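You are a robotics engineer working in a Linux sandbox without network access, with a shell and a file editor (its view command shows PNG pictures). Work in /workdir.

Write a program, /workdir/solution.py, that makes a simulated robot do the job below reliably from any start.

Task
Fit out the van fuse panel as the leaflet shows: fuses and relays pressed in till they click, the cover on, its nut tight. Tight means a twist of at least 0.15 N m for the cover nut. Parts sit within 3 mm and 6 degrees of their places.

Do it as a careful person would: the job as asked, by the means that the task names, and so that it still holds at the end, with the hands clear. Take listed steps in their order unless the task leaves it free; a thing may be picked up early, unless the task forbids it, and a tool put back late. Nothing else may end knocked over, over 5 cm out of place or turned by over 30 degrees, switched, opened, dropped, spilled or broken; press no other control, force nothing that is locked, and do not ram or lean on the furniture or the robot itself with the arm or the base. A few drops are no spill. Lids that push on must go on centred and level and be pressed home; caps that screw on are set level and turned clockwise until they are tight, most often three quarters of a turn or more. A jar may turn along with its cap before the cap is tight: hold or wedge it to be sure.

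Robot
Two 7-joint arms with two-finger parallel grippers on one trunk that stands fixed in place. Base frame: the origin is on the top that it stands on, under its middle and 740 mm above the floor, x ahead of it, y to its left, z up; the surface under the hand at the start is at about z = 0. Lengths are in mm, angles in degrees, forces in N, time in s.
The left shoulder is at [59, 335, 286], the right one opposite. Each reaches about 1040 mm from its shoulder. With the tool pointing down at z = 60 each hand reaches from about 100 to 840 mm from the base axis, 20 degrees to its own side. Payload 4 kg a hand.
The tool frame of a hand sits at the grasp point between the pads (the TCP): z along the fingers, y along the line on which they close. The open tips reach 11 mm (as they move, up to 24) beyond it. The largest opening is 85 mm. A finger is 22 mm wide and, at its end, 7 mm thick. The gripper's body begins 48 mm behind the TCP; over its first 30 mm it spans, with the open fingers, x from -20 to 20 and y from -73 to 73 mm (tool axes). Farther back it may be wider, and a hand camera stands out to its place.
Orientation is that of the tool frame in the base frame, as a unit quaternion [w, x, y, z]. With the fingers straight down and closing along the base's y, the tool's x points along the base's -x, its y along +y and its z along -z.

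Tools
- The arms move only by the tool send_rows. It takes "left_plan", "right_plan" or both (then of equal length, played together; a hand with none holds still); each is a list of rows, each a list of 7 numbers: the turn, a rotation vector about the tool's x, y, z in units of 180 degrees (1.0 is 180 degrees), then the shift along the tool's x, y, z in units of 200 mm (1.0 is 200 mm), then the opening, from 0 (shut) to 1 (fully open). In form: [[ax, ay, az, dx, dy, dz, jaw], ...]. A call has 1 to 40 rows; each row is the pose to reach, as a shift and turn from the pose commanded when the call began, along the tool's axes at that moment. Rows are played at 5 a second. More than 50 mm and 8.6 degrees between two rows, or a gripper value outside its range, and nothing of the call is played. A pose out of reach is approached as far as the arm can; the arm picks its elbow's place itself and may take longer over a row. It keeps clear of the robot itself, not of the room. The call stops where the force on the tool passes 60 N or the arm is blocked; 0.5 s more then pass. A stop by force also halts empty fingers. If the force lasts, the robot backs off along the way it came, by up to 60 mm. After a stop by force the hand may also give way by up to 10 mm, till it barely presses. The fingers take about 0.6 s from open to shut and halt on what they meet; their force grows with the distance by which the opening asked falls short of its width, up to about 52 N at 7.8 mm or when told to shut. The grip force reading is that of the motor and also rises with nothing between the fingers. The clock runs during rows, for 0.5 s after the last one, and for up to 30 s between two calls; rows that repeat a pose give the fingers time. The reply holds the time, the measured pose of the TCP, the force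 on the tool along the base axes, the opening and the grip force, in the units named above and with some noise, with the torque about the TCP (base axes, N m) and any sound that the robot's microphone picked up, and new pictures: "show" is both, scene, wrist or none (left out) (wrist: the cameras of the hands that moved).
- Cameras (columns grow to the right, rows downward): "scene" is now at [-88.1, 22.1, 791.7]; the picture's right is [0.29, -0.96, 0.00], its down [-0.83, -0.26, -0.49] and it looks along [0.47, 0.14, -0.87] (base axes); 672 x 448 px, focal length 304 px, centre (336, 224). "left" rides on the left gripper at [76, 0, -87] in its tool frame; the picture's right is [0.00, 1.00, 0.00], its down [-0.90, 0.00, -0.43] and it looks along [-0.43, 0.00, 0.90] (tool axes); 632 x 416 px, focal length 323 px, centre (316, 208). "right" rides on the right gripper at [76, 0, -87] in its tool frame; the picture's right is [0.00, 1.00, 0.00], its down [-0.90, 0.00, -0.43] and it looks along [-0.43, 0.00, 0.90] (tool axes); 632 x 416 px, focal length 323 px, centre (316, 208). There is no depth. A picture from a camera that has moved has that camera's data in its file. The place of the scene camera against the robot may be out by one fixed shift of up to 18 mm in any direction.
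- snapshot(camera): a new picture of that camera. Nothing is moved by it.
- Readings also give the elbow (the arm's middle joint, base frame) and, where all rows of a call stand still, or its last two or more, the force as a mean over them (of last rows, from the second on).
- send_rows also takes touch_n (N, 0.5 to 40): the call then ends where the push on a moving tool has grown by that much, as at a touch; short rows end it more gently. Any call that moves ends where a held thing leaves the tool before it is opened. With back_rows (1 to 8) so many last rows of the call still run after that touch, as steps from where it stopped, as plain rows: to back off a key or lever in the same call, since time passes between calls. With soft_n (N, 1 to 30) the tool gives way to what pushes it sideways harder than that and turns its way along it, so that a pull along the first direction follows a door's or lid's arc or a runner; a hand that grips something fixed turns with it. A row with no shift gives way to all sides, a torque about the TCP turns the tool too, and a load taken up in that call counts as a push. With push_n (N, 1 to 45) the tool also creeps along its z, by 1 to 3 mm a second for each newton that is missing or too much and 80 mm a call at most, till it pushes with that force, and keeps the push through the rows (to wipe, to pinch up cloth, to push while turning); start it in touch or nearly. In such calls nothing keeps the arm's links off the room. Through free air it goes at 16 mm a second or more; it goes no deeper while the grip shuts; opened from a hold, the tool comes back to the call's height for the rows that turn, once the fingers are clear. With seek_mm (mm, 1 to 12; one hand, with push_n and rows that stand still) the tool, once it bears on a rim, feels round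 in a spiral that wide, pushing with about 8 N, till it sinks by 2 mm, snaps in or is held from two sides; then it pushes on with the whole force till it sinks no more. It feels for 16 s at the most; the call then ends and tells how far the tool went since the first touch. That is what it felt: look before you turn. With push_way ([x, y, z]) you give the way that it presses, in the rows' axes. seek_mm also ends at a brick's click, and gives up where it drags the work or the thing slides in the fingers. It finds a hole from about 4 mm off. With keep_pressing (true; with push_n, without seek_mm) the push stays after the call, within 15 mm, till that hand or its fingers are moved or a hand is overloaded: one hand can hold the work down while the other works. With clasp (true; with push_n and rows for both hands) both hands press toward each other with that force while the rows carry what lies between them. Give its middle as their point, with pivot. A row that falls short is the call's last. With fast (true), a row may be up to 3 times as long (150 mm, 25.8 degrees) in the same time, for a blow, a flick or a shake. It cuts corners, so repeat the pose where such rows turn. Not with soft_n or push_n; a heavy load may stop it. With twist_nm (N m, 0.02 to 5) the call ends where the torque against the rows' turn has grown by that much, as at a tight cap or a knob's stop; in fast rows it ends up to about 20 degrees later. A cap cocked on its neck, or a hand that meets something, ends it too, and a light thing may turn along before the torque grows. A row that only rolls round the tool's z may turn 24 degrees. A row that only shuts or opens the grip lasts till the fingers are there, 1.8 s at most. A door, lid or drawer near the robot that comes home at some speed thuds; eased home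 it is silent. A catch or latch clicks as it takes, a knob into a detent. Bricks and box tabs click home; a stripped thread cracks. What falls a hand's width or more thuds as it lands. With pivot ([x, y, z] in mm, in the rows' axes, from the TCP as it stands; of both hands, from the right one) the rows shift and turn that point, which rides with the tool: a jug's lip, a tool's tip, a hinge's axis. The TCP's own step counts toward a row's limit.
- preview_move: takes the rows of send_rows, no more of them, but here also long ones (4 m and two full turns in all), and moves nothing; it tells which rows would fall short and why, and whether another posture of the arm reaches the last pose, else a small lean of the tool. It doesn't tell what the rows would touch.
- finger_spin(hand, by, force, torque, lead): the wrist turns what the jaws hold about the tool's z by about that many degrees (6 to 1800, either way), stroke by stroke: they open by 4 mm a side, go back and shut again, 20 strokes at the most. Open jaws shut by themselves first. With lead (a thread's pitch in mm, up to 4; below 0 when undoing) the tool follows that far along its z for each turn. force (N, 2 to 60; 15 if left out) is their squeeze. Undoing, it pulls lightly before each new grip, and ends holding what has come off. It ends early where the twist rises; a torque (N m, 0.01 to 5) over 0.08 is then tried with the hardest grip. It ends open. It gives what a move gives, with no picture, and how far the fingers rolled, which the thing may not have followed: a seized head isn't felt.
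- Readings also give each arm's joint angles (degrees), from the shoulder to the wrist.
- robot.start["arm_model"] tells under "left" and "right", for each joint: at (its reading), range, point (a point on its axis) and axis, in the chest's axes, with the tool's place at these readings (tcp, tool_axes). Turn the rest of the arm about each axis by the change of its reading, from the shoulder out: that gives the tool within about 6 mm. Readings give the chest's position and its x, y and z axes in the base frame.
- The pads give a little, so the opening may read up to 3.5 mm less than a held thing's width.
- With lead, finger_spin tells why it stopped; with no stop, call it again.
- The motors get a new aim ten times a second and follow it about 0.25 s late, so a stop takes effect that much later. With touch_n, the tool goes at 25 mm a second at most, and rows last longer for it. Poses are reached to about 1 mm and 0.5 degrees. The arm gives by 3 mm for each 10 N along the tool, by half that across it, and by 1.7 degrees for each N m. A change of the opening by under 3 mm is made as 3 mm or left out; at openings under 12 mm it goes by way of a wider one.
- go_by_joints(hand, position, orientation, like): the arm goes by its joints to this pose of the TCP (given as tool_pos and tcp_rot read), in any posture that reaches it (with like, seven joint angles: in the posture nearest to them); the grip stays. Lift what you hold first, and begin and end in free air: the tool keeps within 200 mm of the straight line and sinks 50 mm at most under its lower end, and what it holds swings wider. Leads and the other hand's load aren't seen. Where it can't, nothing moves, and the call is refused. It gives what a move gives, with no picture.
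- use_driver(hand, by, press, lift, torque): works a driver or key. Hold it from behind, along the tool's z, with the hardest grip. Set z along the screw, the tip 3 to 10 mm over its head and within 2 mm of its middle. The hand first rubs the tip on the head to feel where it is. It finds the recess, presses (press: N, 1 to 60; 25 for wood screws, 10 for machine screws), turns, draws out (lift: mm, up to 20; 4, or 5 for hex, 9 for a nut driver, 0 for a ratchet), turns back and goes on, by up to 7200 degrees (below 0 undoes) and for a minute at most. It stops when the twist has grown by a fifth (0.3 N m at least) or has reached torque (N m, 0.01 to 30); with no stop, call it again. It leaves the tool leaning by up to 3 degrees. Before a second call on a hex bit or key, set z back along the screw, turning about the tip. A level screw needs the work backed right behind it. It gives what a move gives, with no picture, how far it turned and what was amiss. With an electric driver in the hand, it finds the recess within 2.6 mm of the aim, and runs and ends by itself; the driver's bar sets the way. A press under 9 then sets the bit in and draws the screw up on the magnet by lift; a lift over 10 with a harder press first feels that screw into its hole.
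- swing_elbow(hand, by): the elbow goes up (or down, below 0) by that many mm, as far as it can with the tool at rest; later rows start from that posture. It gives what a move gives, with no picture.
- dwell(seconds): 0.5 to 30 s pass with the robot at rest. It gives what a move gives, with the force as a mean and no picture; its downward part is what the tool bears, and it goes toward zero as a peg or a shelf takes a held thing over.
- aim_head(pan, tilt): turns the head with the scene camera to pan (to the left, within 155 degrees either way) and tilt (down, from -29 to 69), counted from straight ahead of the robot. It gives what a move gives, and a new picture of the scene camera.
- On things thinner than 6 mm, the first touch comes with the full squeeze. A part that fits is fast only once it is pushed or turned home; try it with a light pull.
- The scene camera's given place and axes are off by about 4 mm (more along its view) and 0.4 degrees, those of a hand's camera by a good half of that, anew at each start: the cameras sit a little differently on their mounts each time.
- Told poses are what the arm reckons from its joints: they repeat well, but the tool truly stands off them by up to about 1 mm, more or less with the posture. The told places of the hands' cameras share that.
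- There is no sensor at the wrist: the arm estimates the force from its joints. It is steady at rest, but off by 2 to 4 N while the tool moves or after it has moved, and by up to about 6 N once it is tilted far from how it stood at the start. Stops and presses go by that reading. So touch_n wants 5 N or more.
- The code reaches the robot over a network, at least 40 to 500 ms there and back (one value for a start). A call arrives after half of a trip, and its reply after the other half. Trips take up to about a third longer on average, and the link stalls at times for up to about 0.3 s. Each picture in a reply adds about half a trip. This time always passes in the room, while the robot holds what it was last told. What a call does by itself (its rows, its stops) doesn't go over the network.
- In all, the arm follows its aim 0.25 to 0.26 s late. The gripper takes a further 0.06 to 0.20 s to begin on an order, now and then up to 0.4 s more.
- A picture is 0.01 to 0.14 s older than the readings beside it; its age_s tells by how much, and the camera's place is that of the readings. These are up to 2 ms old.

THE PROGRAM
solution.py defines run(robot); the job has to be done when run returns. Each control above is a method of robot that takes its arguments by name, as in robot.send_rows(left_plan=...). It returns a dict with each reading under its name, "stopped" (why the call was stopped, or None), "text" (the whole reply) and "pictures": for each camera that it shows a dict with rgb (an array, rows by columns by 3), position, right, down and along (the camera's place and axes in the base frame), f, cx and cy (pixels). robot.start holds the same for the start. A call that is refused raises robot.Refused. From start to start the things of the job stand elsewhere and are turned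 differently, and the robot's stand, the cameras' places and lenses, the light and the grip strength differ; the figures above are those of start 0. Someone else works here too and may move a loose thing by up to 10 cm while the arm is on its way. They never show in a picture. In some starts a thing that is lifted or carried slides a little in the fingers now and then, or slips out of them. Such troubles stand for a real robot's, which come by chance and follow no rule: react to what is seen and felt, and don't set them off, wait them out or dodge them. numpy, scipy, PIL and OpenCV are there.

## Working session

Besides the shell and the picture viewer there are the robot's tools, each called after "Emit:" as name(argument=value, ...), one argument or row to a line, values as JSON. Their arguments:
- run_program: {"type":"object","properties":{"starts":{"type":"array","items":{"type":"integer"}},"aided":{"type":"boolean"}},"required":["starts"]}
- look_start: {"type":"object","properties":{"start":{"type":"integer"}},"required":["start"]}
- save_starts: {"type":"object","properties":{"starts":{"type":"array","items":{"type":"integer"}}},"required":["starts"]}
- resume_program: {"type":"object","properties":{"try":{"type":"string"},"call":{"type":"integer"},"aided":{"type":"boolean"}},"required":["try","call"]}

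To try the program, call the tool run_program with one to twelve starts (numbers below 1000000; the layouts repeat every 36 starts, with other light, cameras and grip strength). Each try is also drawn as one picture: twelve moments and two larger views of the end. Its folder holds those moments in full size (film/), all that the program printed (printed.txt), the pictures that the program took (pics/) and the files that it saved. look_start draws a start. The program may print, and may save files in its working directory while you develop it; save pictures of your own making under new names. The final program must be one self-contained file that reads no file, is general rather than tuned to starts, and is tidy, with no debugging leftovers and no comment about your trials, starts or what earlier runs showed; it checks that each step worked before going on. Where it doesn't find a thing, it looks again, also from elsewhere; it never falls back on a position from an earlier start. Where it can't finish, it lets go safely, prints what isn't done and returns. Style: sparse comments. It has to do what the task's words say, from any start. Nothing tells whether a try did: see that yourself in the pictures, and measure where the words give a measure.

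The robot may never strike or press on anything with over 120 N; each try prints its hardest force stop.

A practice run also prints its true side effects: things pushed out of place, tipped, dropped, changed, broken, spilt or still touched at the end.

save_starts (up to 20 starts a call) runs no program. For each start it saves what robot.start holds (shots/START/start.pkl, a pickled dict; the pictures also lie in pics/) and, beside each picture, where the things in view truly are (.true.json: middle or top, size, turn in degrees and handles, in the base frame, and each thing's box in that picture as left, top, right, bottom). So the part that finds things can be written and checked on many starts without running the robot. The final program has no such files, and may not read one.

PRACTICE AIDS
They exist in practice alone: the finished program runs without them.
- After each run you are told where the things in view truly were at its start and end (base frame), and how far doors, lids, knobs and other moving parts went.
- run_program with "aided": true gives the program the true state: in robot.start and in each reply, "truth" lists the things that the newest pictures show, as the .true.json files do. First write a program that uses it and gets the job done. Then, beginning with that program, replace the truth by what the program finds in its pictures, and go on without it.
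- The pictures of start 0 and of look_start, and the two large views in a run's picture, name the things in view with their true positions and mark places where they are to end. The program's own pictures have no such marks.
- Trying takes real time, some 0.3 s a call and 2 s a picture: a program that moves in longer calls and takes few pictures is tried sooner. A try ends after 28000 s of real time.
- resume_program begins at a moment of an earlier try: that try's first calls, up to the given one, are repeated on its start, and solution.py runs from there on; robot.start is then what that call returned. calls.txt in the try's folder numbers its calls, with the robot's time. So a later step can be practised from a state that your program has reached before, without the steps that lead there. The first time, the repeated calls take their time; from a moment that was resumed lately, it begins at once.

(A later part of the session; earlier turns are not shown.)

```bash
cd /workdir/dev; cat src/50_drive.py src/60_scene.py
```

```text
class Driver:
    """The robot's calls, with a record of where the arms are, what stands round them and what was heard."""

    def __init__(self, robot):
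        self.robot, self.rng = robot, np.random.default_rng(0)
        self.arms = [Arm(robot.start, name) for name in HANDS]
        self.free, self.head = self.arms, Lens()
        self.things, self.walls, self.back, self.snapped = [], [], None, False

    def other(self, arm):
        return self.arms[1 - self.arms.index(arm)]

    @property
    def holder(self):
        return next((arm for arm in self.arms if arm.held), None)

    def room(self, without=None, extra=()):
        skipped = [without] + [arm.held for arm in self.arms]
        blocks = [block for thing in self.things if thing not in skipped for block in thing.blocks()]
        feet = [arm.foot for arm in self.arms]
        blocks += [(Pose(ball[:3]), np.zeros(3), ball[3]) for arm in self.arms if arm not in self.free for ball in arm.balls(arm.q)[0]]
        return Room(TRUNK + feet + self.walls + blocks + list(extra), self.back, [foot[0].p[:2] for foot in feet])

    def call(self, control, **arguments):
        try:
            reply = getattr(self.robot, control)(**arguments)
        except self.robot.Refused as refusal:
            raise Failed(f"{control} was refused: {refusal}") from None
        if "left_tool_pos" in reply:
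            for arm in self.arms:
                arm.read(reply)
        self.snapped |= bool(re.search("heard:.*(snap|click)", reply["text"]))
        return reply

    def view(self, picture, arm=None):
        view, grow = View(picture, arm.lens if arm else self.head), 2 if arm else 12
        view.arm = arm
        posts = TRUNK[:2] + TRUNK[3:] + [a.foot for a in self.arms]
        view.screens = [(pose, [Box(-half, half)], radius) for pose, half, radius in posts]
        view.screens += [(a.pose, hand_boxes(a.width), 0 if arm and a.held else grow) for a in self.arms if a is not arm]
        view.balls = np.vstack([a.balls(a.q)[0, :ARM_END if a is arm else WRIST_END] for a in self.arms]) + (0, 0, 0, grow)
        if arm:
            view.tool = Pose(arm.pose.p, view.told.R @ MOUNT.R.T)
            view.told = view.tool * MOUNT
            view.fingers = [(view.tool, hand_boxes(arm.width)[:10], 1)]
        view.mask()
        return view

    def look(self, arm=None):
        camera = arm.name if arm else "scene"
        return self.view(self.call("snapshot", camera=camera)["pictures"][camera], arm)

    def look_round(self, pan):
        return self.view(self.call("aim_head", pan=pan, tilt=60)["pictures"]["scene"])

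    def move(self, arm, *poses, jaw=None, step=25, hold=1, **options):
        """Go straight through the poses; the jaw takes its new opening from the first row on."""
        if jaw is not None:
            arm.jaw = float(np.clip(jaw, 0, FULL_OPEN))
        origin, way = arm.aim, []
        poses = [origin, *(poses or [origin])]
        step = max(step, sum(a.apart(b)[0] for a, b in itertools.pairwise(poses)) / 25)
        for a, b in itertools.pairwise(poses):
            far, angle = a.apart(b)
            change = np.r_[b.p - a.p, Pose(R=b.R @ a.R.T).rotvec]
            count = int(max(1, np.ceil(far / step), np.ceil(angle / 6)))
            way += [a.nudged(change * k / count) for k in range(1, count + 1)]
        local = [origin.inv * pose for pose in way + way[-1:] * hold]
        rows = [[*(pose.rotvec / np.pi).tolist(), *(pose.p / 200).tolist(), arm.jaw / FULL_OPEN] for pose in local]
        reply = self.call("send_rows", **{arm.name + "_plan": rows}, **options)
        far, angle = arm.pose.apart(way[-1])
        if reply["stopped"]:
            arm.aim = arm.pose
        elif "push_n" in options:
            arm.aim = arm.pose.back(GIVE * arm.force @ arm.pose.R[:, 2])
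        else:
            arm.aim = arm.pose if (far > 1.8 or angle > 2) and norm(arm.force) < 6 else way[-1]
        return reply

    def push(self, arm, newtons, *poses, **options):
        """Press straight down."""
        self.move(arm, *poses, push_n=newtons, push_way=(-Z @ arm.aim.R).tolist(), **options)

    def swing(self, arm, q, target=None):
        """Go by the joints to a posture, in legs that keep near the straight line; tells whether nothing was in the way."""
        legs = [q]
        while legs:
            leg = legs[-1]
            p = arm.chain.tools(np.linspace(arm.q, leg, 15))[0]
            line = p[-1] - p[0]
            stray = norm(p - p[0] - np.clip((p - p[0]) @ line / max(line @ line, 1), 0, 1)[:, None] * line).max()
            pose = target if target is not None and len(legs) == 1 else arm.chain.tool(leg)
            x, y, z, w = Rotation.from_matrix(pose.R).as_quat().tolist()
            try:
                if stray > 120 or p[:, 2].min() < min(p[0, 2], p[-1, 2]) - 25:
                    raise Failed("the way is crooked")
                reply = self.call("go_by_joints", hand=arm.name, position=pose.p.tolist(), orientation=[w, x, y, z],
                                  like=leg.tolist())
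            except Failed:
                if np.abs(leg - arm.q).max() < 10:
                    raise
                legs.append((arm.q + leg) / 2)
                continue
            arm.aim = arm.pose if reply["stopped"] or arm.pose.apart(pose)[0] > 5 else pose
            if "left the tool" in (reply["stopped"] or ""):
                raise Failed(f"something fell from the {arm.name} hand")
            if arm.aim is not pose or "leant" in reply["text"]:
                return False
            if norm(np.diff(arm.balls([arm.q, legs.pop()]), axis=0)).max() > 50:
                raise Failed(f"the {arm.name} arm took another posture")
        return True

    def route(self, arm, q, margin=20, wary=True):
        room, load, other = self.room(), arm.load(), self.other(arm)
        other = other.balls(other.q, load=other.load())[0]

        def gaps(Q):
            balls = arm.balls(Q, load=load)
            gap = np.minimum(room.clearance(balls), ball_gap(balls[:, 2:], other)) - margin
            bump = norm(balls[:, None, :WRIST_END, :3] - arm.bumps).min((1, 2), initial=1e3) - BUMP
            return np.column_stack([gap, bump] + wary * [room.leeway(balls).min(1)])

        return find_path(arm, q, gaps, self.rng)

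    def follow(self, arm, path, target=None):
        """Go along the waypoints, step by step where something may hang in the way; after a bump, back off and note it."""
        room, stops = self.room(), [arm.q]
        for a, b in itertools.pairwise(path):
            Q = np.linspace(a, b, int(3 * np.abs(a - b).sum()) + 2)
            balls = arm.balls(Q)
            steps = np.cumsum((norm(np.diff(balls, axis=0)) * (room.leeway(balls[1:]) < 0)).max(1)) // 9
            stops += [*Q[1:-1][np.diff(steps) > 0], b]
        arm.trail += path[:-1]
        for k in range(1, len(stops)):
            if not self.swing(arm, stops[k], target if k == len(stops) - 1 else None):
                before, aimed, touching = arm.balls([stops[k - 1], stops[k], arm.q])[:, :WRIST_END]
                ahead = unit(-arm.force if norm(arm.force) > 6 else (aimed - before)[:, :3])
                suspect = (room.leeway(touching) < 0) & (norm(aimed - before) > 2)
                arm.bumps = np.r_[arm.bumps, [np.where(suspect[:, None], touching[:, :3] + BUMP * ahead, np.inf)]]
                for q in stops[:k][:-5:-1]:
                    self.swing(arm, q)
                raise Failed(f"something is in the {arm.name} arm's way")


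SMALL = {"relay": (RELAY, "grey"), "red fuse": (FUSE, "red"), "orange fuse": (FUSE, "orange"), "blue fuse": (FUSE, "blue"),
         "green fuse": (FUSE, "green"), "yellow fuse": (FUSE, "yellow"), "nut": (NUT, "yellow")}
# Model, and the paint and height at which its middle shows.
LARGE = {"panel": (PANEL, "dark", BLOCK_TOP), "leaflet": (LEAFLET, "paper", 190), "fuse holder": (FUSE_HOLDER, "light", 16),
         "relay holder": (RELAY_HOLDER, "light", 16), "cover": (COVER, "clear", 36)}
CELL = 20
CELLS = grid(np.arange(-500, 1101, CELL), np.arange(-1100, 1101, CELL), [0.0])
CELL_ROWS = len(np.unique(CELLS[:, 0]))
QUARTER_TURNS = Rotation.create_group("O").as_matrix()


def on_flat(mm, degrees):
    return freedoms((X, Y), (Z,), mm, degrees)


def any_way(mm, degrees):
    return freedoms((X, Y, Z), (X, Y, Z), mm, degrees)


def find_table(views):
    """Points on the table top."""
    votes = sum(sample(view.paint("table", 1), view.project(CELLS)) * view.sees(CELLS) for view in views)
    patches, count = ndimage.label(ndimage.binary_opening(votes.reshape(CELL_ROWS, -1) > 0.5, np.ones((3, 3))))
    large = np.flatnonzero(np.bincount(patches.ravel())[1:] > 40) + 1
    return CELLS[np.isin(patches.ravel(), large), :2]


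def find_large(views, name, cells):
    model, paint, height = LARGE[name]
    spots = cells + height * Z
    shown = sum(sample(view.paint(paint, 1), view.project(spots)) * view.sees(spots) for view in views) > 0.1
    if not shown.any():
        return None
    seeds = cells[shown][::1 + shown.sum() // 160]
    if model is LEAFLET:
        coarse = cells[~(cells % (2 * CELL)).any(1)]
        seeds = coarse[norm(coarse[:, None] - seeds).min(1) < 150]
    turns = np.array(model.rests[0])
    p, R = np.repeat(seeds, len(turns), 0), np.tile(turns, (len(seeds), 1, 1))
    views = [view for view in views if view.sees(spots[shown]).any()]
    votes = sum(view.agreement(model.coat, None, p, R)[0] for view in views)
    fits = []
    for _ in range(4):
        best = votes.argmax()
        fits.append(climb(views, model.coat, None, Pose(p[best], R[best]), on_flat(25, 6)))
        votes[(norm(p - p[best]) < 60) & (R[:, :, 0] @ R[best, :, 0] > 0.7)] = -np.inf
    pose, votes, area = climb(views, model.coat, None, max(fits, key=lambda fit: fit[1])[0], on_flat(8, 2))
    shown = np.any([view.sees(pose(model.coat.points[model.coat.own])) for view in views], 0).mean()
    thing = Thing(name, model, pose, max(view.clarity(model, pose) for view in views), (shown > 0.5) * votes / max(area, 1))
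    if model not in (PANEL, LEAFLET):
        trim(views, thing)
    return thing


def trim(views, thing):
    """Put a slab onto its edges in the close pictures, first its sides and then its ends, if they show well."""
    outline, views = thing.model.outline, [view for view in views if view.clarity(thing.model, thing.pose) > 0.3]
    if views:
        pose = snap(views, outline, thing.pose, on_flat(2, 0.7))[0]
        shifts = np.outer(np.arange(-60, 60, 0.7), pose.R[:, 0])
        scores = np.mean([view.trace(outline, pose, shifts) for view in views], 0) - 0.002 * norm(shifts)
        pose, share = snap(views, outline, pose.shifted(shifts[scores.argmax()]), on_flat(1, 0.5))
        if share > 0.6:
            thing.pose, thing.sure = pose, True


def find_resting(view, name, uv):
    """The best pose for a small part that shows at uv and rests on the table, and its merit."""
    model, colour = SMALL[name]
    starts = []
    for turns, odds in zip(model.rests, (1, 0.8, 0.8, 0.8) if view.scale(view.on_plane(uv, 0)) > 0.6 else (1,)):
        heights = model.corners @ turns[0][2]
        z = -heights.min()
        spots = [view.on_plane(uv, z + rise) * (1, 1, 0) + z * Z for rise in (0, heights.max())]
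        p, R = np.repeat(spots, len(turns), 0), np.tile(turns, (2, 1, 1))
        votes = view.agreement(model.coat, colour, p, R)[0]
        for _ in range(2 if odds == 1 else 1):
            best = votes.argmax()
            starts.append((votes[best], odds, Pose(p[best], R[best])))
            votes[np.einsum("nij,ij->n", R, R[best]) > 2.3] = -np.inf
    least, fits = 0.7 * max(start[0] for start in starts), []
    for votes, odds, pose in starts:
        if votes >= least or odds == 1:
            pose, votes, area = climb([view], model.coat, colour, pose, on_flat(3, 9), 6)
            share = 0.6
            if view.scale(pose.p) > 0.7:
                pose, share = snap([view], model.outline, pose, on_flat(1.5, 4))
            thing = Thing(name, model, pose, view.clarity(model, pose), share * (votes > 0.3 * area))
            thing.sure = thing.sharp > 0.6 and share > 0.66
            fits.append((thing, votes * odds * (0.3 + share)))
    return max(fits, key=lambda fit: fit[1])


def find_lying(views, name, point):
    """The pose, however it is turned, in which a small part near the point explains the pictures best."""
    model, colour = SMALL[name]
    spots = grid(*[np.arange(-40, 41, 4)] * 2, np.arange(4, 70, 4)) + point * (1, 1, 0)
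    shown = np.mean([sample(view.paint(colour, 4 * view.scale(point)), view.project(spots)) for view in views], 0)
    seeds = spots[np.argsort(0.006 * norm(spots - point) - shown)[:60]]
    p, R = np.tile(seeds, (50, 1)), Rotation.random(3000, random_state=0).as_matrix()
    fits = []
    for _ in range(2):
        votes = sum(view.agreement(model.coat, colour, p, R)[0] for view in views)
        for _ in range(7):
            best = votes.argmax()
            pose, score, area = climb(views, model.coat, colour, Pose(p[best], R[best]), any_way(3, 9))
            pose, share = snap(views, model.outline, pose, any_way(1.5, 4))
            fits.append((score * (0.2 + share), pose, share * (score > 0.3 * area)))
            votes[np.einsum("nij,ij->n", R, R[best]) > 2.5] = -np.inf
        _, pose, share = max(fits, key=lambda fit: fit[0])
        p, R = np.tile(pose.p, (24, 1)), pose.R @ QUARTER_TURNS
    return Thing(name, model, pose, max(view.clarity(model, pose) for view in views), share)


def find_held(views, model, tool, grip):
    """The grip, slid and swung between the pads, that lays the outline best on the pictures' edges; and its score."""
    across, closing, along = tool.R.T
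    shifts = grid(*[np.arange(-10, 10.1, 0.5)] * 2) @ (across, along)
    fits = []
    for angle in range(-40, 41, 2):
        pose = (tool * grip).nudged(np.r_[0, 0, 0, np.radians(angle) * closing])
        scores = np.mean([view.trace(model.outline, pose, shifts) for view in views], 0)
        best = (scores - 0.008 * norm(shifts)).argmax()
        fits.append((scores[best] - 0.008 * norm(shifts[best]) - 0.004 * abs(angle), scores[best], pose.shifted(shifts[best])))
    _, score, pose = max(fits, key=lambda fit: fit[0])
    pose = snap(views, model.outline, pose, freedoms((across, along), (closing,), 0.5, 2), (2, 2))[0]
    return tool.inv * pose, score


def blobs(view, paint, height):
    """Where patches of a paint, of about a small part's size, show: in the picture and at that height."""
    _, _, stats, middles = cv2.connectedComponentsWithStats(np.uint8(view.paint(paint) > 0))
    points = view.on_plane(middles, height)
    areas = stats[:, 4] / view.scale(points) ** 2
    good = (areas > (200 if paint == "light" else 110)) & (areas < 2600) & (stats[:, 4] > 9)
    return list(zip(middles[good], points[good]))


class Scene(Driver):
    """Finds the things and keeps track of them.

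    `seen` is how sharply each cell of the table has been seen. `guesses` are names and places where a part may lie
    oddly, `refuted` those where a close look showed none.
    """

    def __init__(self, robot):
        super().__init__(robot)
        self.table, self.cells, self.seen, self.guesses, self.refuted = None, None, None, [], []

    def named(self, name):
        """The things of that name that are not yet fitted, the surest first."""
        return sorted((t for t in self.things if t.name == name and not t.fitted), key=lambda t: -t.sharp * t.fit)

    @property
    def panel(self):
        return self.named("panel")[0]

    def loose(self, thing):
        return not thing.fitted and all(arm.held is not thing for arm in self.arms)

    def screens(self, names, grow):
        """What hides the table: the things of these names, and all that are held or fitted."""
        return [thing.screen(grow) for thing in self.things if thing.name in names or not self.loose(thing)]

    def plausible(self, name, point):
        return self.inset(point) > 0 and all(n != name or norm((p - point)[:2]) > 25 for n, p in self.refuted)

    def inset(self, points):
        """How far inside the table's edge the points are."""
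        inward = unit((np.roll(self.table, -1, 0) - self.table)[:, ::-1] * (-1, 1))
        return ((np.asarray(points)[..., None, :2] - self.table) * inward).sum(-1).min(-1)

    def lay_out(self, views, known=()):
        """Find the table, which also takes in the arms' feet and the known points."""
        for view in views:
            view.mask()
        feet = [arm.foot[0].p[:2] + 70 * BALL[:, :2] for arm in self.arms]
        self.table = cv2.convexHull(np.vstack([*feet, *known, find_table(views)]).astype(np.float32))[:, 0]
        self.cells = CELLS[self.inset(CELLS) > 0]
        self.seen = np.zeros(len(self.cells))

    def fence(self):
        """Mark the table's edge behind the panel and wall the other sides, to keep the arms out of what is beyond."""
        panel = self.panel.pose
        corners = panel.inv(np.pad(self.table, ((0, 0), (0, 1))))
        self.back = panel * Pose(corners[:, 1].max() * Y)
        self.walls = [(panel * Pose(((corners @ way).max() + 270) * way), (1200, 1200, 420) - 1100 * np.abs(way), 0)
                      for way in (X, -X, -Y)]
        # A hand that stands out there might be caught in something: it stays at rest.
        self.free = [arm for arm in self.arms if self.back.inv(arm.pose.p)[1] < 50] or self.arms

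    def chart(self, views, names, least=0.38):
        """Find these large things afresh."""
        for name in names:
            for view in views:
                view.mask(self.screens(list(LARGE)[:list(LARGE).index(name)], 6))
            found = find_large(views, name, self.cells)
            if found and found.fit > least:
                self.things = [thing for thing in self.things if thing.name != name] + [found]

    def calibrate(self, views):
        """Fit the panel and the cameras' mounts together to the panel's edges; tells whether that worked."""
        near, far = [view for view in views if view.arm], [view for view in views if not view.arm]
        if not near:
            return False
        for view in views:
            view.mask()
        panel = climb(near, PANEL.coat, None, self.panel.pose, on_flat(10, 2))[0]
        panel = snap(near, PANEL.outline, panel, on_flat(4, 1), (8, 6, 4, 3))[0]
        self.head.shift += panel.p - climb(far, PANEL.coat, None, panel, freedoms((X, Y), (), 10, 0))[0].p
        lenses = [self.head] + [arm.lens for arm in self.arms]

        def place(x):
            steps = dict(zip(lenses, x[6:].reshape(3, 6)))
            return [(view.pose * Pose().nudged(steps[view.lens])).inv * panel.nudged(x[:6]) for view in views]

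        spread = [3, 3, 0.3, 0.001, 0.001, 0.02, 6, 6, 10, 0.007, 0.007, 0.007] + [3, 3, 5, 0.006, 0.006, 0.006] * 2
        x, share = align([(PANEL.outline, view) for view in views], place, spread, (10, 8, 6, 4, 3, 2, 2))
        if share < 0.3:
            return False
        self.panel.pose = panel.nudged(x[:6])
        for lens, step in zip(lenses, x[6:].reshape(3, 6)):
            lens.fix = lens.fix * Pose().nudged(step)
        return True

    def notice(self, view):
        """Bring what is known up to date with a picture."""
        for thing in self.things:
            thing.sure = False
        self.notice_large(view)
        loose = [thing for thing in self.things if thing.name in SMALL and self.loose(thing)]
        self.things = [thing for thing in self.things if thing not in loose]
        view.mask(self.screens(LARGE, 3))
        shown = view.sees(self.cells + 5 * Z)
        known = [thing for thing in loose if not self.gone(view, thing)]
        found = self.spot(view, self.screens(LARGE, 3) + [thing.screen(3) for thing in known if thing.studied])
        kept = []
        for thing in sorted(found + known, key=lambda thing: -min(thing.sharp, 0.7) - thing.studied):
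            if all(norm(thing.pose.p - k.pose.p) > 14 + 16 * (thing.name == k.name and (k in found) != (thing in found))
                   for k in kept):
                kept.append(thing)
        self.guess(view, kept)
        shown |= view.sees(self.cells + 20 * Z) & (self.room().gap(self.cells + 6 * Z) < 0)
        self.seen = np.maximum(self.seen, view.scale(self.cells) * shown)
        self.things += kept

    def notice_large(self, view):
        self.chart([view], [name for name in list(LARGE)[1:4] if not self.named(name)], 0.55)
        view.mask(self.screens(("panel", "leaflet"), 3))
        for holder in self.named("fuse holder") + self.named("relay holder"):
            trim([view], holder)
        if all(self.loose(thing) for thing in self.things if thing.name == "cover"):
            view.mask(self.screens(list(LARGE)[:4], 3))
            for cover in self.named("cover"):
                top = cover.pose(COVER.coat.points[COVER.coat.own & (COVER.coat.normals[:, 2] > 0)])
                if view.scale(cover.pose.p) > 0.6 and (sample(view.paint("bare"), view.project(top)) > 0).mean() > 0.6:
                    self.things.remove(cover)
            self.chart([view], ["cover"], 0.65)

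    @staticmethod
    def gone(view, thing):
        votes, area = view.agreement(thing.model.coat, SMALL[thing.name][1], thing.pose.p[None], thing.pose.R[None])
        return view.clarity(thing.model, thing.pose) >= min(0.9 * thing.sharp, 0.7) and votes < 0.1 * area

    def spot(self, view, screens):
        """The small parts that a picture shows on the table."""
        found = []
        view.mask(screens)
        for paint in ("light", "red", "orange", "blue", "green", "yellow"):
            names = [name for name, (_, colour) in SMALL.items() if colour == paint.replace("light", "grey")]
            for _ in range(2):
                things = [max((find_resting(view, name, uv) for name in names), key=lambda fit: fit[1])[0]
                          for uv, point in blobs(view, paint, 10) if self.inset(point) > 0]
                things = [t for t in things if t.fit and t.sharp > 0.08 and (t.sure or self.plausible(t.name, t.pose.p))]
                if not things:
                    break
                found += things
                view.mask(screens + [thing.screen(1.5) for thing in found])
        return found

    def guess(self, view, known):
        """Note the patches of colour that nothing known accounts for."""
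        screens = self.screens(("leaflet",), 4) + [thing.screen(4) for thing in known]
        screens += [(holder.pose, [SPARE_FUSE], 8) for holder in self.named("fuse holder")]
        view.mask(screens + [(self.panel.pose, [LABEL], 4)] + self.screens(list(LARGE)[2:], 4))
        self.guesses += [("relay", point) for _, point in blobs(view, "light", 25)]
        view.mask(screens)
        self.guesses += [(name, point) for name, (model, colour) in SMALL.items()
                         for _, point in blobs(view, "yellow" if model is RELAY else colour, 20)]

    def panel_in(self, view):
        """The panel's pose as this picture shows it."""
        view.mask([thing.screen(2) for thing in self.things if thing.name != "panel"])
        pose, share = snap([view], PANEL.outline, self.panel.pose, on_flat(1, 0.2))
        return pose if share > 0.3 else self.panel.pose
```

```bash
cd /workdir/dev; cat src/70_reach.py
```

```text
Stroke = collections.namedtuple("Stroke", "cost arm start end q_start q_end index")


def hand_gap(room, pose, opening, back):
    """Clearance of the fingers and the palm while they go from the pose by the vector `back`."""
    points = pose(hand_skin(round(opening)))
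    return min(room.gap(points + np.linspace(0, 1, 5)[:, None, None] * back, 10).min(), points[:, 2].min() + 1.5)


class Mover(Scene):
    """Chooses postures, keeps the arms out of each other's way and takes the cameras where they are needed."""

    def __init__(self, robot):
        super().__init__(robot)
        self.attempt, self.misses = (None, np.zeros(7)), []

    def strokes(self, arm, pairs, opening, load=None, without=None):
        """The ways in which the arm can make these straight moves, the cheapest first."""
        Q, index = arm.chain.postures([start for start, _ in pairs]) if pairs and arm in self.free else ((), ())
        if not len(Q):
            return []
        room = self.room(without)
        balls = arm.balls(Q, opening, load)
        gap, leeway = room.clearance(balls), room.leeway(balls).min(1)
        Q, index, gap, leeway = (a[gap > 4] for a in (Q, index, gap, leeway))
        if not len(Q):
            return []
        p, R = np.array([end.p for _, end in pairs])[index], np.array([end.R for _, end in pairs])[index]
        ends, good = arm.chain.settle(Q, p, R, 4)
        balls = arm.balls(ends)[:, :WRIST_END]
        gap, leeway = np.minimum(gap + 10, room.clearance(balls)), np.minimum(leeway, room.leeway(balls).min(1))
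        slack = np.minimum(arm.chain.slack(Q), arm.chain.slack(ends))
        good &= (gap > 5) & (np.abs(ends - Q).max(1) < 40)
        swing = np.abs(Q - arm.q) * (1, 1, 1, 1, 0.7, 0.7, 0.5)
        cost = 0.15 * swing.max(1) + 0.05 * swing.sum(1) + 3 * np.maximum(0, 15 - slack) + 1.5 * np.maximum(0, 30 - gap)
        cost += 30 * (Q[:, 1] < 0)  # with the shoulder turned over, the way to other postures is long
        cost += 3 * np.maximum(0, 14 - np.minimum(np.abs(Q[:, 5]), np.abs(ends[:, 5])))  # a straight wrist is singular
        cost += (leeway < 0) * (30 - leeway)
        for missed, q in self.misses:
            cost += 50 * (missed is arm) * np.exp(-(norm(Q - q) / 40) ** 2)
        return [Stroke(cost[k], arm, *pairs[index[k]], Q[k], ends[k], index[k]) for k in np.argsort(cost) if good[k]]

    def goto(self, stroke, sight=()):
        """Take the arm to the stroke's start, the other arm first out of the way if need be."""
        arm, other = stroke.arm, self.other(stroke.arm)
        needed = np.vstack([*arm.balls([stroke.q_start, stroke.q_end], load=arm.load()), *sight])
        crowded = ball_gap(needed, other.balls(other.q, load=other.load())[0]) < 25
        path = not crowded and self.route(arm, stroke.q_start)
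        if not path:
            self.park(other, np.vstack([needed, *arm.balls(np.linspace(arm.q, stroke.q_start, 6))]))
        self.travel(stroke, path)

    def travel(self, stroke, path=None):
        self.attempt = stroke.arm, stroke.q_start
        for margin, wary in ((20, True), (9, True), (9, False)):
            path = path or self.route(stroke.arm, stroke.q_start, margin, wary)
        if not path:
            raise Failed(f"no way for the {stroke.arm.name} arm")
        self.follow(stroke.arm, path, stroke.start)

    def park(self, arm, avoid):
        """Take an arm to a high place, if possible on its own side, well away from these balls."""
        if arm not in self.free:
            return
        places = grid((-150, 100, 300, 450, 600), (0, 150, 300, 450, 650), (260, 400), range(0, 360, 90))
        side = np.sign(arm.chain.points[0, 1])
        Q, index = arm.chain.postures([Pose((x, side * y, z), turn(Z, yaw) @ DOWN) for x, y, z, yaw in places], (-40, 0, 40))
        room, balls = self.room(), arm.balls(Q, load=arm.load())
        gap, leeway, apart = room.clearance(balls), room.leeway(balls).min(1), ball_gap(balls[:, 3:], avoid)
        cost = 0.1 * np.abs(Q - arm.q).sum(1) + 30 * (Q[:, 1] < 0) + 3 * np.maximum(0, 14 - np.abs(Q[:, 5]))
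        cost += np.maximum(0, (50, 10, 90, 300) - np.c_[gap, leeway, apart, places[index, 1]]) @ (5, 3, 3, 0.15)
        for wary, k in itertools.product((True, False), np.argsort(cost)[:12:3]):
            path = gap[k] > 20 and self.route(arm, Q[k], wary=wary)
            if path:
                return self.follow(arm, path)
        raise Failed(f"the {arm.name} arm can't get out of the way")

    def look_at(self, point, distance, wanted, unlike=(), arms=None):
        """A hand's picture of the point, with as many as may be of the wanted points in it, unlike some earlier ones."""
        holder, poses, costs, sights = self.holder, [], [], []
        room = self.room(extra=holder.blocks() if holder else ())
        leans = [np.eye(3)] + [turn(Y, a) for a in (-40, -18, 18, 36)] + [turn(X, a) for a in (-30, 30)]
        for yaw, lean in itertools.product(range(0, 360, 30), leans):
            R = turn(Z, yaw) @ DOWN @ lean @ MOUNT.R
            way = R @ unit((0, -0.18, 1))
            camera = Pose(point - distance * way, R)
            sight = point - np.arange(40, distance - 30, 15)[:, None] * way
            alike = max([way @ unit(point - view.pose.p) for view in unlike], default=0)
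            if alike < 0.92 and all(R[:, 0] @ view.pose.R[:, 0] < 0.3 for view in unlike) and room.gap(sight).min() > 8:
                local = camera.inv(wanted)
                slopes = local[:, :2] / np.maximum(local[:, 2:], 1)
                shown = (np.abs(slopes[:, 0]) < 0.9) & (np.abs(slopes[:, 1] + 0.2) < 0.4) & (norm(local) < 1.5 * distance)
                poses.append(camera * MOUNT.inv)
                costs.append(90 * abs(alike) if holder else 60 * (1 + way[2]) - 60 * shown.mean())
                sights.append(np.column_stack([sight, np.full(len(sight), 10)]))
        options = [stroke for arm in arms or self.arms if arm is not holder
                   for stroke in self.strokes(arm, [(pose, pose) for pose in poses], arm.width)]
        for stroke in sorted(options, key=lambda s: s.cost + costs[s.index]):
            balls = stroke.arm.balls(stroke.q_start)[0]
            if ball_gap(balls[:ARM_END], sights[stroke.index]) < 0:
                continue
            if not holder:
                self.goto(stroke, [sights[stroke.index]])
            elif ball_gap(balls, holder.balls(holder.q, load=holder.load())[0]) > 22:
                self.travel(stroke)
            else:
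                continue
            return self.look(stroke.arm)
        raise Failed("no hand can look there")

    def look_over(self, point, distances, wanted, arms=None):
        """Pictures of the point from several sides, as far as they can be had."""
        views = []
        for distance in distances:
            try:
                views.append(self.look_at(point, distance, wanted, views, arms))
            except Failed:
                self.misses.append(self.attempt)
        return views

    def survey(self):
        """Find the table and the large things, calibrate the cameras on the panel, and note the parts in view."""
        pictures = self.robot.start["pictures"]
        views = [self.view(pictures["scene"])] + [self.view(pictures[arm.name], arm) for arm in self.arms]
        for attempt in range(4):
            if attempt > 1:
                self.stand_aside()
            views += [self.look_round(pan) for pan in (-50, 50, 0) if attempt]
            self.lay_out(views)
            self.chart(views, LARGE)
            if not self.named("panel") or not (self.named("leaflet") or attempt):
                continue
            self.fence()
            for arm in self.free:
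                views += self.look_over(self.panel.pose(BLOCK_TOP * Z), (270, 220, 220), self.panel.pose(PANEL.corners), [arm])
            views.append(self.look())
            if self.calibrate(views):
                self.lay_out(views)
                self.fence()
                self.chart(views, list(LARGE)[1:])
                for view in views:
                    self.notice(view)
                return
        raise Stuck("the panel isn't found")

    def stand_aside(self):
        for arm in self.arms:
            with contextlib.suppress(Failed):
                self.park(arm, np.array([(250, 0, 200, 250)]))

    def scan(self):
        """Take the arms aside and look over the whole table with the head."""
        self.stand_aside()
        views = [self.look_round(pan) for pan in (-60, 60, 0)]
        self.lay_out(views, [self.table])
        self.refuted = []
        for view in views:
            self.notice(view)

    def study(self, name, point):
        """Measure what lies at the point from several sides, or learn that it isn't a thing of that name."""
        cover = name == "cover"
        views = self.look_over(point, (300, 300) if cover else (190, 190, 190), [point])
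        self.things = [thing for thing in self.things
                       if thing not in self.named(name) or norm((thing.pose.p - point)[:2]) > 25]
        if views and cover:
            self.chart(views, [name], 0.5)
        elif views:
            for view in views:
                view.mask(self.screens((), 1))
            thing = find_lying(views, name, point)
            if thing.fit > 0.55:
                thing.studied = True
                self.things = [thing] + [t for t in self.things if t.name not in SMALL or not self.loose(t)
                                         or norm(t.pose.p - thing.pose.p) > (25 if t.name == name else 10)]
        self.refuted.append((name, point))

    def find(self, name, near):
        """Make sure that a thing of that name is known; the hands look for it, beginning near the given point."""
        for count in range(1, 70):
            guesses = [point for guessed, point in self.guesses if guessed == name and self.plausible(name, point)]
            if self.named(name):
                return
            if guesses:
                self.study(name, min(guesses, key=lambda point: norm(point - near)))
                continue
            if count % 25 == 0 or self.seen.min() > 0.65:
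                self.scan()
                continue
            want = np.maximum(0.65 - self.seen, 0) + 6 * np.maximum(0.25 - self.seen, 0)
            want *= (self.room().gap(self.cells + 70 * Z) > 0) / (1 + (norm(self.cells - near) / 350) ** 2)
            best = (want ** 0.5 * (np.exp(-(cdist(self.cells, self.cells) / 90) ** 2) @ want)).argmax()
            around = norm(self.cells - self.cells[best])
            for view in self.look_over(self.cells[best], [320], self.cells[(around < 300) & (want >= 0.2 * want[best])]):
                self.notice(view)
            self.seen[around < 45] = 1
        raise Stuck(f"the {name} isn't found")

    def gauge(self, view, doubt):
        """Check that the thing lies in the hand as reckoned. If not, measure how it lies, with both hands' cameras."""
        arm, thing, views = view.arm, view.arm.held, [view]
        view.mask(fingers=False)
        nearby = grid(*[np.linspace(-0.8, 0.8, 5)] * 2) @ view.tool.R.T[::2]
        if not doubt and view.trace(thing.model.outline, view.tool * arm.grip, nearby).max() > 0.6:
            return
        with contextlib.suppress(Failed):
            views.append(self.look_at(thing.pose.p, 220, [thing.pose.p], views))
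            self.park(self.other(arm), np.vstack([arm.balls(arm.q)[0], (*thing.pose.p, 80)]))
        self.keep(arm)
        grip, score = find_held(views, thing.model, view.tool, arm.grip)
        if score < 0.4:
            raise Failed(f"the {thing.name} isn't seen in the hand")
        arm.grip, thing.pose = grip, arm.pose * grip

    def keep(self, arm):
        if not arm.holds():
            raise Failed(f"the {arm.held.name} has slipped")
```

```bash
cd /workdir/dev; cat src/80_job.py
```

```text
# The leaflet's steps: what goes where along the panel.
STEPS = [("yellow fuse", -72), ("green fuse", -48), ("yellow fuse", -24), ("orange fuse", 24), ("red fuse", 48),
         ("blue fuse", 72), ("relay", -112), ("relay", 112), ("cover", 0), ("nut", 0)]
# Height when seated, how far above that it stops if it misses its hole, and the play that frees it from the fingers.
Fit = collections.namedtuple("Fit", "height rim play")
FITS = {FUSE: Fit(POCKET_FLOOR + 10.65, 12.7, 4.3), RELAY: Fit(POCKET_FLOOR + 12.5, 11, 6),
        COVER: Fit(LEDGE, 18, 14), NUT: Fit(STUD_TOP - 3, 10, 9)}
NUT_WIDTH, NUT_TWIST, NUT_LEAD = 24.4, 0.3, 1.0


def seats(model, x):
    """The places of a part in the panel's frame that count as the same."""
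    return [flat(x, 0, yaw, FITS[model].height) * Pose(R=turn(X, flip))
            for yaw in range(0, 360, 30 if model is NUT else 180) for flip in ((0, 180) if model is NUT else (0,))]


def grasps(thing):
    """Tool poses that take a resting thing, each with a cost and the width between the pads."""
    model, pose = thing.model, thing.pose
    heights = pose(model.corners)[:, 2]
    axes = {COVER: [Y], NUT: [turn(Z, yaw) @ X for yaw in range(0, 180, 30)] + [Z]}.get(model, [X, Y, Z])
    shifts = {COVER: (20, 40), NUT: (6,)}.get(model, (5, 10, 14))
    for axis in axes:
        closing, extent = pose.R @ axis, model.corners @ axis
        if abs(closing[2]) > 0.6:
            continue
        middle = pose(model.body.middle + axis * (extent.max() + extent.min()) / 2)
        level = unit(np.cross(closing, Z))
        down = np.cross(closing, level)
        lows = sorted({max(heights.min() + 1, heights.max() - depth) for depth in (18, 10)})
        length = np.ptp(pose(model.body.corners()) @ level)
        for tilt, shift, low in itertools.product(range(-45, 46, 15), (0, *shifts, *np.negative(shifts)), lows):
            a = np.radians(tilt)
            way = np.cos(a) * down + np.sin(a) * level
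            tip = middle + (shift + 11 * np.sign(a) * (np.cos(a) - np.cos(2 * a))) * level
            tip += down * (low + 11 * abs(np.sin(a)) + 7 * abs(closing[2]) - middle[2]) / down[2]
            cost = 0.7 * abs(tilt) + 45 * abs(shift) / shifts[-1] + 4 * (low - lows[0]) + 60 * abs(closing[2])
            if abs(shift) < length / 2 + 4:
                for side in (closing, -closing):
                    yield cost, frame(tip, way, side).back(tip_reach(np.ptp(extent))), np.ptp(extent)


def head_grips(model, tilt):
    """Grips from the head's side, by which a fuse or relay can be set in."""
    overlap = 9 if model is FUSE else 11
    for side, a in itertools.product((X, -X, Y, -Y), np.radians(sorted({tilt, -tilt}))):
        level = np.cross(side, Z)
        tip = (model.body.half[2] - overlap + 5 * abs(np.sin(a))) * Z + 8 * np.sin(a) * level
        yield frame(tip, np.sin(a) * level - np.cos(a) * Z, side).back(tip_reach(2 * abs(model.body.half @ side))).inv


def hands_apart(model, given, taken):
    """Whether a second hand can take this grip while the first holds the thing by that."""
    first, second = Room(hand_blocks(Pose(), span(model, given))), given * taken.inv
    skin = second(hand_skin(round(span(model, taken) + 12)))
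    balls = placed(WRIST_BALLS, second)
    return first.gap(np.vstack([skin, skin - 25 * second.R[:, 2]]), 10).min() > 1.5 \
        and (first.gap(balls[:, :3]) - balls[:, 3]).min() > 8


class Fitter(Mover):
    """Does the job. `slot` is the place along the panel that is being fitted, `hint` where its part was last known."""

    def __init__(self, robot):
        super().__init__(robot)
        self.slot, self.hint = None, None

    def seatings(self, arm, thing, grip):
        """The strokes that put the thing, held by this grip, into its seat; each has the seat for its index."""
        model, room = thing.model, self.room(thing)
        opening, lift = span(model, grip) + FITS[model].play, (100 if model is COVER else 80) * Z
        ends = [(seat, self.panel.pose * seat * grip.inv) for seat in seats(model, self.slot)]
        ends = [(seat, end, hand_gap(room, end, opening, lift)) for seat, end in ends if end.R[2, 2] < -0.66]
        ends = [(seat, end, 10 * max(0, 2 - gap) + 100 * (end.R[2, 2] > -0.8)) for seat, end, gap in ends if gap > -1]
        found = self.strokes(arm, [(end.shifted(lift), end) for _, end, _ in ends], opening, placed(model.balls, grip), thing)
        return sorted((s._replace(cost=s.cost + ends[s.index][2], index=ends[s.index][0]) for s in found), key=lambda s: s.cost)

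    def taker_grips(self, taker, thing):
        """The most upright grips by which this hand could set the thing in, each with its cost."""
        for tilt in (0, 15, 30) if thing.model in (FUSE, RELAY) else ():
            grips = [(strokes[0].cost + tilt, grip) for grip in head_grips(thing.model, tilt)
                     if (strokes := self.seatings(taker, thing, grip))]
            if grips:
                return grips
        return []

    def plan_pick(self, thing):
        """The best stroke for picking the thing up, with the opening for its index."""
        room, best = self.room(thing), None
        ready = {arm: self.taker_grips(self.other(arm), thing) for arm in self.arms}
        candidates = list(grasps(thing))
        for least, most in ((0, 25), (25, 50), (50, 999)):
            if best and best.cost < least + 130:
                break
            clear = []
            for cost, end, width in candidates:
                for play in (14, 6) if least <= cost < most else ():
                    gap = hand_gap(room, end, min(width + play, FULL_OPEN), -80 * end.R[:, 2])
                    if gap > 1.5:
                        clear.append((cost + 4 * (14 - play) + 4 * max(0, 2.4 - gap), end, width + play))
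                        break
            for arm in self.arms:
                found = self.strokes(arm, [(end.back(80), end) for _, end, _ in clear], max(arm.width, 44), None, thing)
                cheapest = {stroke.index: stroke for stroke in reversed(found)}.values()
                for stroke in sorted(cheapest, key=lambda s: s.cost + clear[s.index][0]):
                    cost, grip = stroke.cost + clear[stroke.index][0], stroke.end.inv * thing.pose
                    if best and cost >= best.cost:
                        break
                    ways = [0.4 * max(0, way.cost - 50) + 80 * (way.end.R[2, 2] > -0.8) for way in self.seatings(arm, thing, grip)]
                    cost += min(ways or [20 + 0.4 * extra for extra, taken in ready[arm] if hands_apart(thing.model, grip, taken)],
                                default=280)
                    if not best or cost < best.cost:
                        best = stroke._replace(cost=cost, index=clear[stroke.index][2])
        return best

    def pick(self, name):
        hover = None
        for _ in range(10):
            self.find(name, self.hint)
            plans = [(self.plan_pick(thing), thing) for thing in self.named(name)[:2]]
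            plan, thing = min(plans, key=lambda p: p[0].cost + 300 * max(0, 0.4 - p[1].sharp * p[1].fit) if p[0] else 1e9)
            self.hint = thing.pose.p
            there = plan and hover and hover.arm is plan.arm and np.abs(plan.q_start - plan.arm.q).max() < 45 \
                and np.less(hover.start.apart(plan.start), (35, 32)).all()
            if there and (thing.sure or thing.studied):
                return self.grasp(plan, thing)
            if plan and not there:
                self.goto(plan)
                self.notice(self.look(plan.arm))
                hover = plan
            elif thing.studied:
                break
            else:
                self.study(name, thing.pose.p)
                hover = None
        raise Failed(f"there is no way to take the {name}")

    def grasp(self, plan, thing):
        arm, grip = plan.arm, plan.end.inv * thing.pose
        width, thing.studied = span(thing.model, grip), False
        self.move(arm, plan.start, plan.end.back(45), jaw=plan.index, step=12, hold=0)
        self.move(arm, plan.end, step=5, touch_n=10)
        if arm.pose.apart(plan.end)[0] < 3:
            self.move(arm, jaw=width - 3 if thing.model is COVER else 0, hold=3)
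            arm.held, arm.grip = thing, arm.pose.inv * thing.pose
            arm.grip.p[1] = grip.p[1]
            if arm.holds():
                self.move(arm, arm.aim.shifted(10 * Z), plan.start, step=10)
                return
            arm.held = None
            self.move(arm, jaw=plan.index, hold=3)
        self.move(arm, plan.start, step=12)
        raise Failed(f"the {thing.name} wasn't where the fingers went")

    def plan_meeting(self, giver, grips):
        """The giver's stroke to where the other hand can take the thing by one of these grips."""
        taker, thing = self.other(giver), giver.held
        side = np.sign(giver.chain.points[0, 1])
        upright = frame((0, 0, 0), Z, np.cross(Z, giver.grip.R[2] + 0.01 * X)).R.T
        for z in (150, 260, 380):
            turns = [turn(Z, yaw - 90 * side) @ turn(Y, lean) @ upright for yaw, lean in grid((-60, -30, 0, 30, 60), (30, 55, 85))]
            places = [Pose((x, y, z), R) for x, y in grid((240, 340, 440), (-110, 0, 110)) for R in turns]
            gives = self.strokes(giver, [(end.back(60), end) for end in (place * giver.grip.inv for place in places)],
                                 giver.width + 14, giver.load())
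            gives = list({stroke.index: stroke for stroke in reversed(gives)}.values())[::-1][:45]
            best = None
            for extra, grip in grips:
                ends = [places[give.index] * grip.inv for give in gives]
                for take in self.strokes(taker, [(end.back(60), end) for end in ends], span(thing.model, grip) + 12):
                    cost = extra + take.cost + gives[take.index].cost
                    if (not best or cost < best[0]) and self.arms_apart(gives[take.index], take):
                        best = cost, gives[take.index]
            if best:
                return best[1]
        raise Failed("the hands can't meet")

    @staticmethod
    def arms_apart(one, other):
        a, b = (s.arm.balls([s.q_start, s.q_end]).transpose(1, 0, 2) for s in (one, other))
        return min(ball_gap(p[:ARM_END].reshape(-1, 4), q.reshape(-1, 4)) for p, q in ((a, b), (b, a))) > 25

    def hand_over(self, giver, grips, doubt):
        taker, thing = self.other(giver), giver.held
        give = self.plan_meeting(giver, grips)
        self.goto(give._replace(start=give.end, q_start=give.q_end))
        self.keep(giver)
        self.gauge(self.look(giver), doubt)
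        grips = [(extra, grip) for extra, grip in grips if hands_apart(thing.model, giver.grip, grip)]
        opening = max([span(thing.model, grip) + 12 for _, grip in grips], default=0)
        takes = self.strokes(taker, [(end.back(60), end) for end in (thing.pose * grip.inv for _, grip in grips)], opening)
        takes.sort(key=lambda take: take.cost + grips[take.index][0])
        take = next((take for take in takes if self.arms_apart(give, take)), None)
        if not take:
            raise Failed(f"the {thing.name} lies awry in the hand")
        grip = grips[take.index][1]
        width = span(thing.model, grip)
        self.travel(take)
        self.move(taker, take.end.back(25), jaw=width + 12, step=10, hold=3)
        self.move(taker, take.end, step=5, touch_n=10)
        if taker.pose.apart(take.end)[0] < 3 and giver.holds():
            self.move(taker, jaw=0, hold=3)
            if abs(taker.width - width) < 3:
                giver.held, taker.held, taker.grip = None, thing, grip
                self.move(giver, jaw=giver.width + 14, hold=3)
                self.move(giver, give.start, step=12)
                return
            self.move(taker, jaw=width + 12, hold=3)
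        self.move(taker, take.start, step=12)
        raise Failed(f"the {taker.name} hand didn't get the {thing.name}")

    def insert(self, stroke, troubles):
        arm, thing = stroke.arm, stroke.arm.held
        fit, plug = FITS[thing.model], thing.model in (FUSE, RELAY)
        self.goto(stroke)
        self.keep(arm)
        view = self.look(arm)
        seat = self.panel_in(view) * stroke.index
        if thing.model is not COVER:
            self.gauge(view, troubles > 0)
        home, opening = seat * arm.grip.inv, arm.width + fit.play
        if hand_gap(self.room(), home, opening, 60 * Z) < -1.5 or home.apart(stroke.end)[1] > 20:
            raise Failed(f"the {thing.name} lies awry in the hand")

        def height():
            return arm.pose.p[2] - home.p[2]

        self.move(arm, home.shifted(stroke.start.p - stroke.end.p), home.shifted((fit.rim + 9) * Z), step=12)
        self.keep(arm)
        self.snapped = False
        self.move(arm, home, step=2, touch_n=7)
        if height() > fit.rim - 3.5:
            self.push(arm, 15 if plug else 7, hold=7)
        if height() > fit.rim - 3.5:
            self.push(arm, 15 if plug else 7, hold=4, seek_mm=4 + 1.5 * troubles)
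        if height() < fit.rim - 3.5 and plug and not self.snapped:
            self.push(arm, 33, hold=8)
        elif 2.5 < height() < fit.rim - 3.5 and not plug:
            rocked = [arm.aim.nudged(np.r_[0, 0, 0, 0, 0, np.radians(a)]) for a in (0, 0.7, 1.4, 0.7, 0, -0.7, -1.4, -0.7, 0)]
            self.push(arm, 8, *rocked, hold=3)
        if not self.snapped and height() > (fit.rim - 3.5 if plug else 2.5):
            self.move(arm, arm.pose.shifted(25 * Z), stroke.start, step=8)
            raise Failed(f"the {thing.name} didn't go home")
        self.move(arm, arm.pose.shifted(-1.2 * Z * plug), step=5)
        self.move(arm, jaw=opening, hold=3)
        arm.held, thing.pose = None, seat
        self.move(arm, arm.aim.shifted(25 * Z), step=10)
        thing.fitted = not plug or self.snapped or self.press(arm, thing)
        self.move(arm, stroke.start, step=12)
        if not thing.fitted:
            raise Failed(f"the {thing.name} doesn't click")

    def feel(self, arm, point):
        """Come down on the point with the shut fingers until they touch; gives the tool's height for the point itself."""
        R = arm.aim.R
        end = Pose(point - R @ (-11 * np.clip(5 * R[2, 0], -1, 1), 0, tip_reach(0)), R)
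        self.move(arm, end.shifted(16 * Z), jaw=0, step=10, hold=4)
        self.move(arm, end.shifted(-3 * Z), step=2, touch_n=8)
        return end.p[2]

    def press(self, arm, thing):
        """Press a fuse or relay home by its head; tells whether it is."""
        for more in (0, 0, 9):
            home = self.feel(arm, thing.pose(thing.model.body.half * Z))
            if arm.pose.p[2] < home - 2:
                return False
            self.push(arm, 45, hold=9)
            if more and not self.snapped:
                self.move(arm, arm.aim.shifted(-GIVE * more * Z), step=1, hold=3)
            height = arm.pose.p[2] - home
            self.move(arm, arm.pose.shifted(15 * Z), step=8)
            if self.snapped:
                return True
        return abs(height) < 1

    def put_down(self, arm):
        """Lay the held thing on a free spot, if possible one that the hands reach well."""
        thing, grip, room = arm.held, arm.grip, self.room()
        model, opening = thing.model, min(arm.width + 14, FULL_OPEN)
        flips = [np.eye(3), turn(Z, 180)] + [turn(X, 180)] * (model is NUT)
        R = min((model.rests[0][0] @ flip @ grip.R.T for flip in flips), key=lambda R: R[2, 2])
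        R = turn(np.cross(R[:, 2], -Z) + 1e-9, max(0, np.degrees(np.arccos(np.clip(-R[2, 2], -1, 1))) - 45)) @ R
        lowest = (np.vstack([grip(model.corners), hand_skin(round(arm.width))]) @ R[2]).min()
        reach = cdist(self.cells, [a.foot[0].p * (1, 1, 0) for a in self.free])
        costs = (np.maximum(340 - reach, 0) + np.maximum(reach - 600, 0)).sum(1) + 0.1 * norm(self.cells - thing.pose.p)
        costs += 4 * np.maximum(85 - room.gap(self.cells + 8 * Z), 0) + 4 * np.maximum(90 - self.inset(self.cells), 0)
        costs += 100 * np.maximum(0.6 - self.seen, 0) + 300 * (norm(self.cells - self.hint) < 60)
        for _ in range(25):
            spot = self.cells[costs.argmin()]
            costs[norm(self.cells - spot) < 50] = np.inf
            ends = []
            for yaw in range(0, 360, 30 if model is not COVER else 15):
                turned = turn(Z, yaw) @ R
                end = Pose(spot - (turned @ grip.p) * (1, 1, 0) + (1.5 - lowest) * Z, turned)
                balls = placed(model.balls, end * grip)
                if (room.gap(balls[:, :3]) - balls[:, 3]).min() > 4 and self.inset(balls).min() > 45 \
                        and hand_gap(room, end, opening + 10, -80 * turned[:, 2]) > 2.5:
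                    ends.append(end)
            found = self.strokes(arm, [(end.back(80), end) for end in ends], opening, arm.load())
            if found:
                break
        else:
            raise Failed(f"there is no room to put the {thing.name} down")
        stroke = found[0]
        self.goto(stroke)
        self.notice(self.look(arm))
        balls = placed(model.balls, stroke.end * grip)
        if (self.room().gap(balls[:, :3]) - balls[:, 3]).min() < 0 or hand_gap(self.room(), stroke.end, opening, 0 * Z) < 1:
            raise Failed("the spot isn't free")
        self.move(arm, stroke.end.back(25), step=12, hold=0)
        self.move(arm, stroke.end, step=3, touch_n=8)
        self.move(arm, jaw=opening, hold=3)
        arm.held, thing.sharp, self.hint = None, 0.3, thing.pose.p
        self.move(arm, stroke.start, step=12)

    def lose(self, arm):
        """Forget a thing that has left the hand; it has to be looked for."""
        self.hint = arm.held.pose.p * (1, 1, 0)
        self.things.remove(arm.held)
        arm.held, self.seen[:], self.refuted = None, 0, []
        self.move(arm, jaw=60, hold=3)
        self.notice(self.look(arm))
        self.notice(self.look())

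    def fit(self, name, slot):
        self.slot, self.hint, self.misses, troubles = slot, self.panel.pose.p, [], 0
        for _ in range(40):
            arm = self.holder
            try:
                if arm and not arm.holds():
                    self.call("dwell", seconds=1.5)
                if arm is None:
                    self.pick(name)
                elif arm.width < arm.jaw + 1.5:
                    self.lose(arm)
                elif troubles > (0 if name == "cover" else 2) or not arm.holds():
                    self.put_down(arm)
                elif strokes := self.seatings(arm, arm.held, arm.grip):
                    return self.insert(strokes[0], troubles)
                elif grips := [(extra, grip) for extra, grip in self.taker_grips(self.other(arm), arm.held)
                               if hands_apart(arm.held.model, arm.grip, grip)]:
                    self.hand_over(arm, grips, troubles > 0)
                else:
                    self.put_down(arm)
                troubles = 0
            except Failed as trouble:
                print(f"{trouble}; trying again")
                troubles += 1
                self.misses.append(self.attempt)
        raise Stuck(f"the {name} couldn't be fitted")

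    def plan_turning(self, nut):
        """The best stroke down to the nut, with the angle by which the hand can roll from there for its index."""
        ends = [Pose(nut.pose.p + (tip_reach(NUT_WIDTH) - 3) * Z, turn(Z, yaw) @ DOWN) for yaw in range(0, 360, 30)]
        room, options = self.room(nut), []
        for arm in self.arms:
            found = self.strokes(arm, [(end.back(70), end) for end in ends], 40, None, nut)
            Q, R, good, sweeps = np.array([s.q_end for s in found]), np.array([s.end.R for s in found]), True, 0
            for angle in range(15, 166, 15) if found else ():
                Q, reached = arm.chain.settle(Q, ends[0].p, R @ turn(Z, angle), 3)
                good &= reached & (arm.chain.slack(Q) > 8) & (room.clearance(arm.balls(Q)[:, :WRIST_END]) > 8)
                sweeps += 15 * good
            options += [s._replace(cost=s.cost - sweeps[k], index=int(sweeps[k]) - 15) for k, s in enumerate(found)]
        options = [stroke for stroke in options if stroke.index >= 30]
        if not options:
            raise Failed("no hand can turn the nut")
        return min(options, key=lambda s: s.cost)

    def tighten(self, nut):
        stroke = self.plan_turning(nut)
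        arm, sweep = stroke.arm, stroke.index
        self.goto(stroke, [(*stroke.end((0, 0, -120)), 125)])
        stud = self.panel_in(self.look(arm))(STUD_TOP * Z)
        end = Pose((*stud[:2], stroke.end.p[2]), stroke.end.R)
        self.move(arm, end.back(25), jaw=38, step=12, hold=2)
        self.move(arm, end, step=4, touch_n=10)
        try:
            for turned in range(0, 3600, sweep):
                self.move(arm, end.back(-min(NUT_LEAD * turned / 360, 5)), jaw=38)
                stop = self.call("finger_spin", hand=arm.name, by=sweep, force=20, torque=NUT_TWIST, lead=NUT_LEAD)["stopped"]
                arm.aim = arm.pose
                if stop or arm.width < NUT_WIDTH:
                    break
            if arm.width < NUT_WIDTH - 3:
                self.things.remove(nut)
                self.seen[:], self.refuted = 0, []
                raise Failed("the nut has come off")
            self.move(arm, jaw=40, hold=3)
            self.move(arm, arm.aim.shifted(25 * Z), step=12)
            if "twist" not in (stop or "") or self.feel(arm, stud) + 2 < arm.pose.p[2]:
                raise Failed("the nut isn't tight on the cover")
        finally:
            self.move(arm, arm.pose.shifted(60 * Z), step=12)

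    def secure(self):
        for _ in range(4):
            if not any(thing.name == "nut" and thing.fitted for thing in self.things):
                self.fit("nut", 0)
            try:
                return self.tighten(next(thing for thing in self.things if thing.name == "nut" and thing.fitted))
            except Failed as trouble:
                print(f"{trouble}; trying again")
                self.misses.append(self.attempt)
        raise Stuck("the nut couldn't be tightened")

    def retire(self):
        """Let go of whatever is held and take the hands clear."""
        for arm in self.arms:
            for _ in range(4):
                try:
                    if arm.held:
                        self.put_down(arm)
                    self.park(arm, np.array([(*self.panel.pose.p, 200)]))
                    break
                except Failed as trouble:
                    print(trouble)
                    self.misses.append(self.attempt)


def run(robot):
    fitter = Fitter(robot)
    left = [f"{name} at {slot} mm" if slot else name for name, slot in STEPS] + ["tightening the nut"]
    try:
        fitter.survey()
        for step in STEPS:
            fitter.fit(*step)
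            left.pop(0)
        fitter.secure()
        left.pop(0)
    except (Failed, Stuck) as trouble:
        print(trouble)
    if fitter.named("panel"):
        fitter.retire()
    print("Not done: " + ", ".join(left) if left else "The panel is fitted out.")
```

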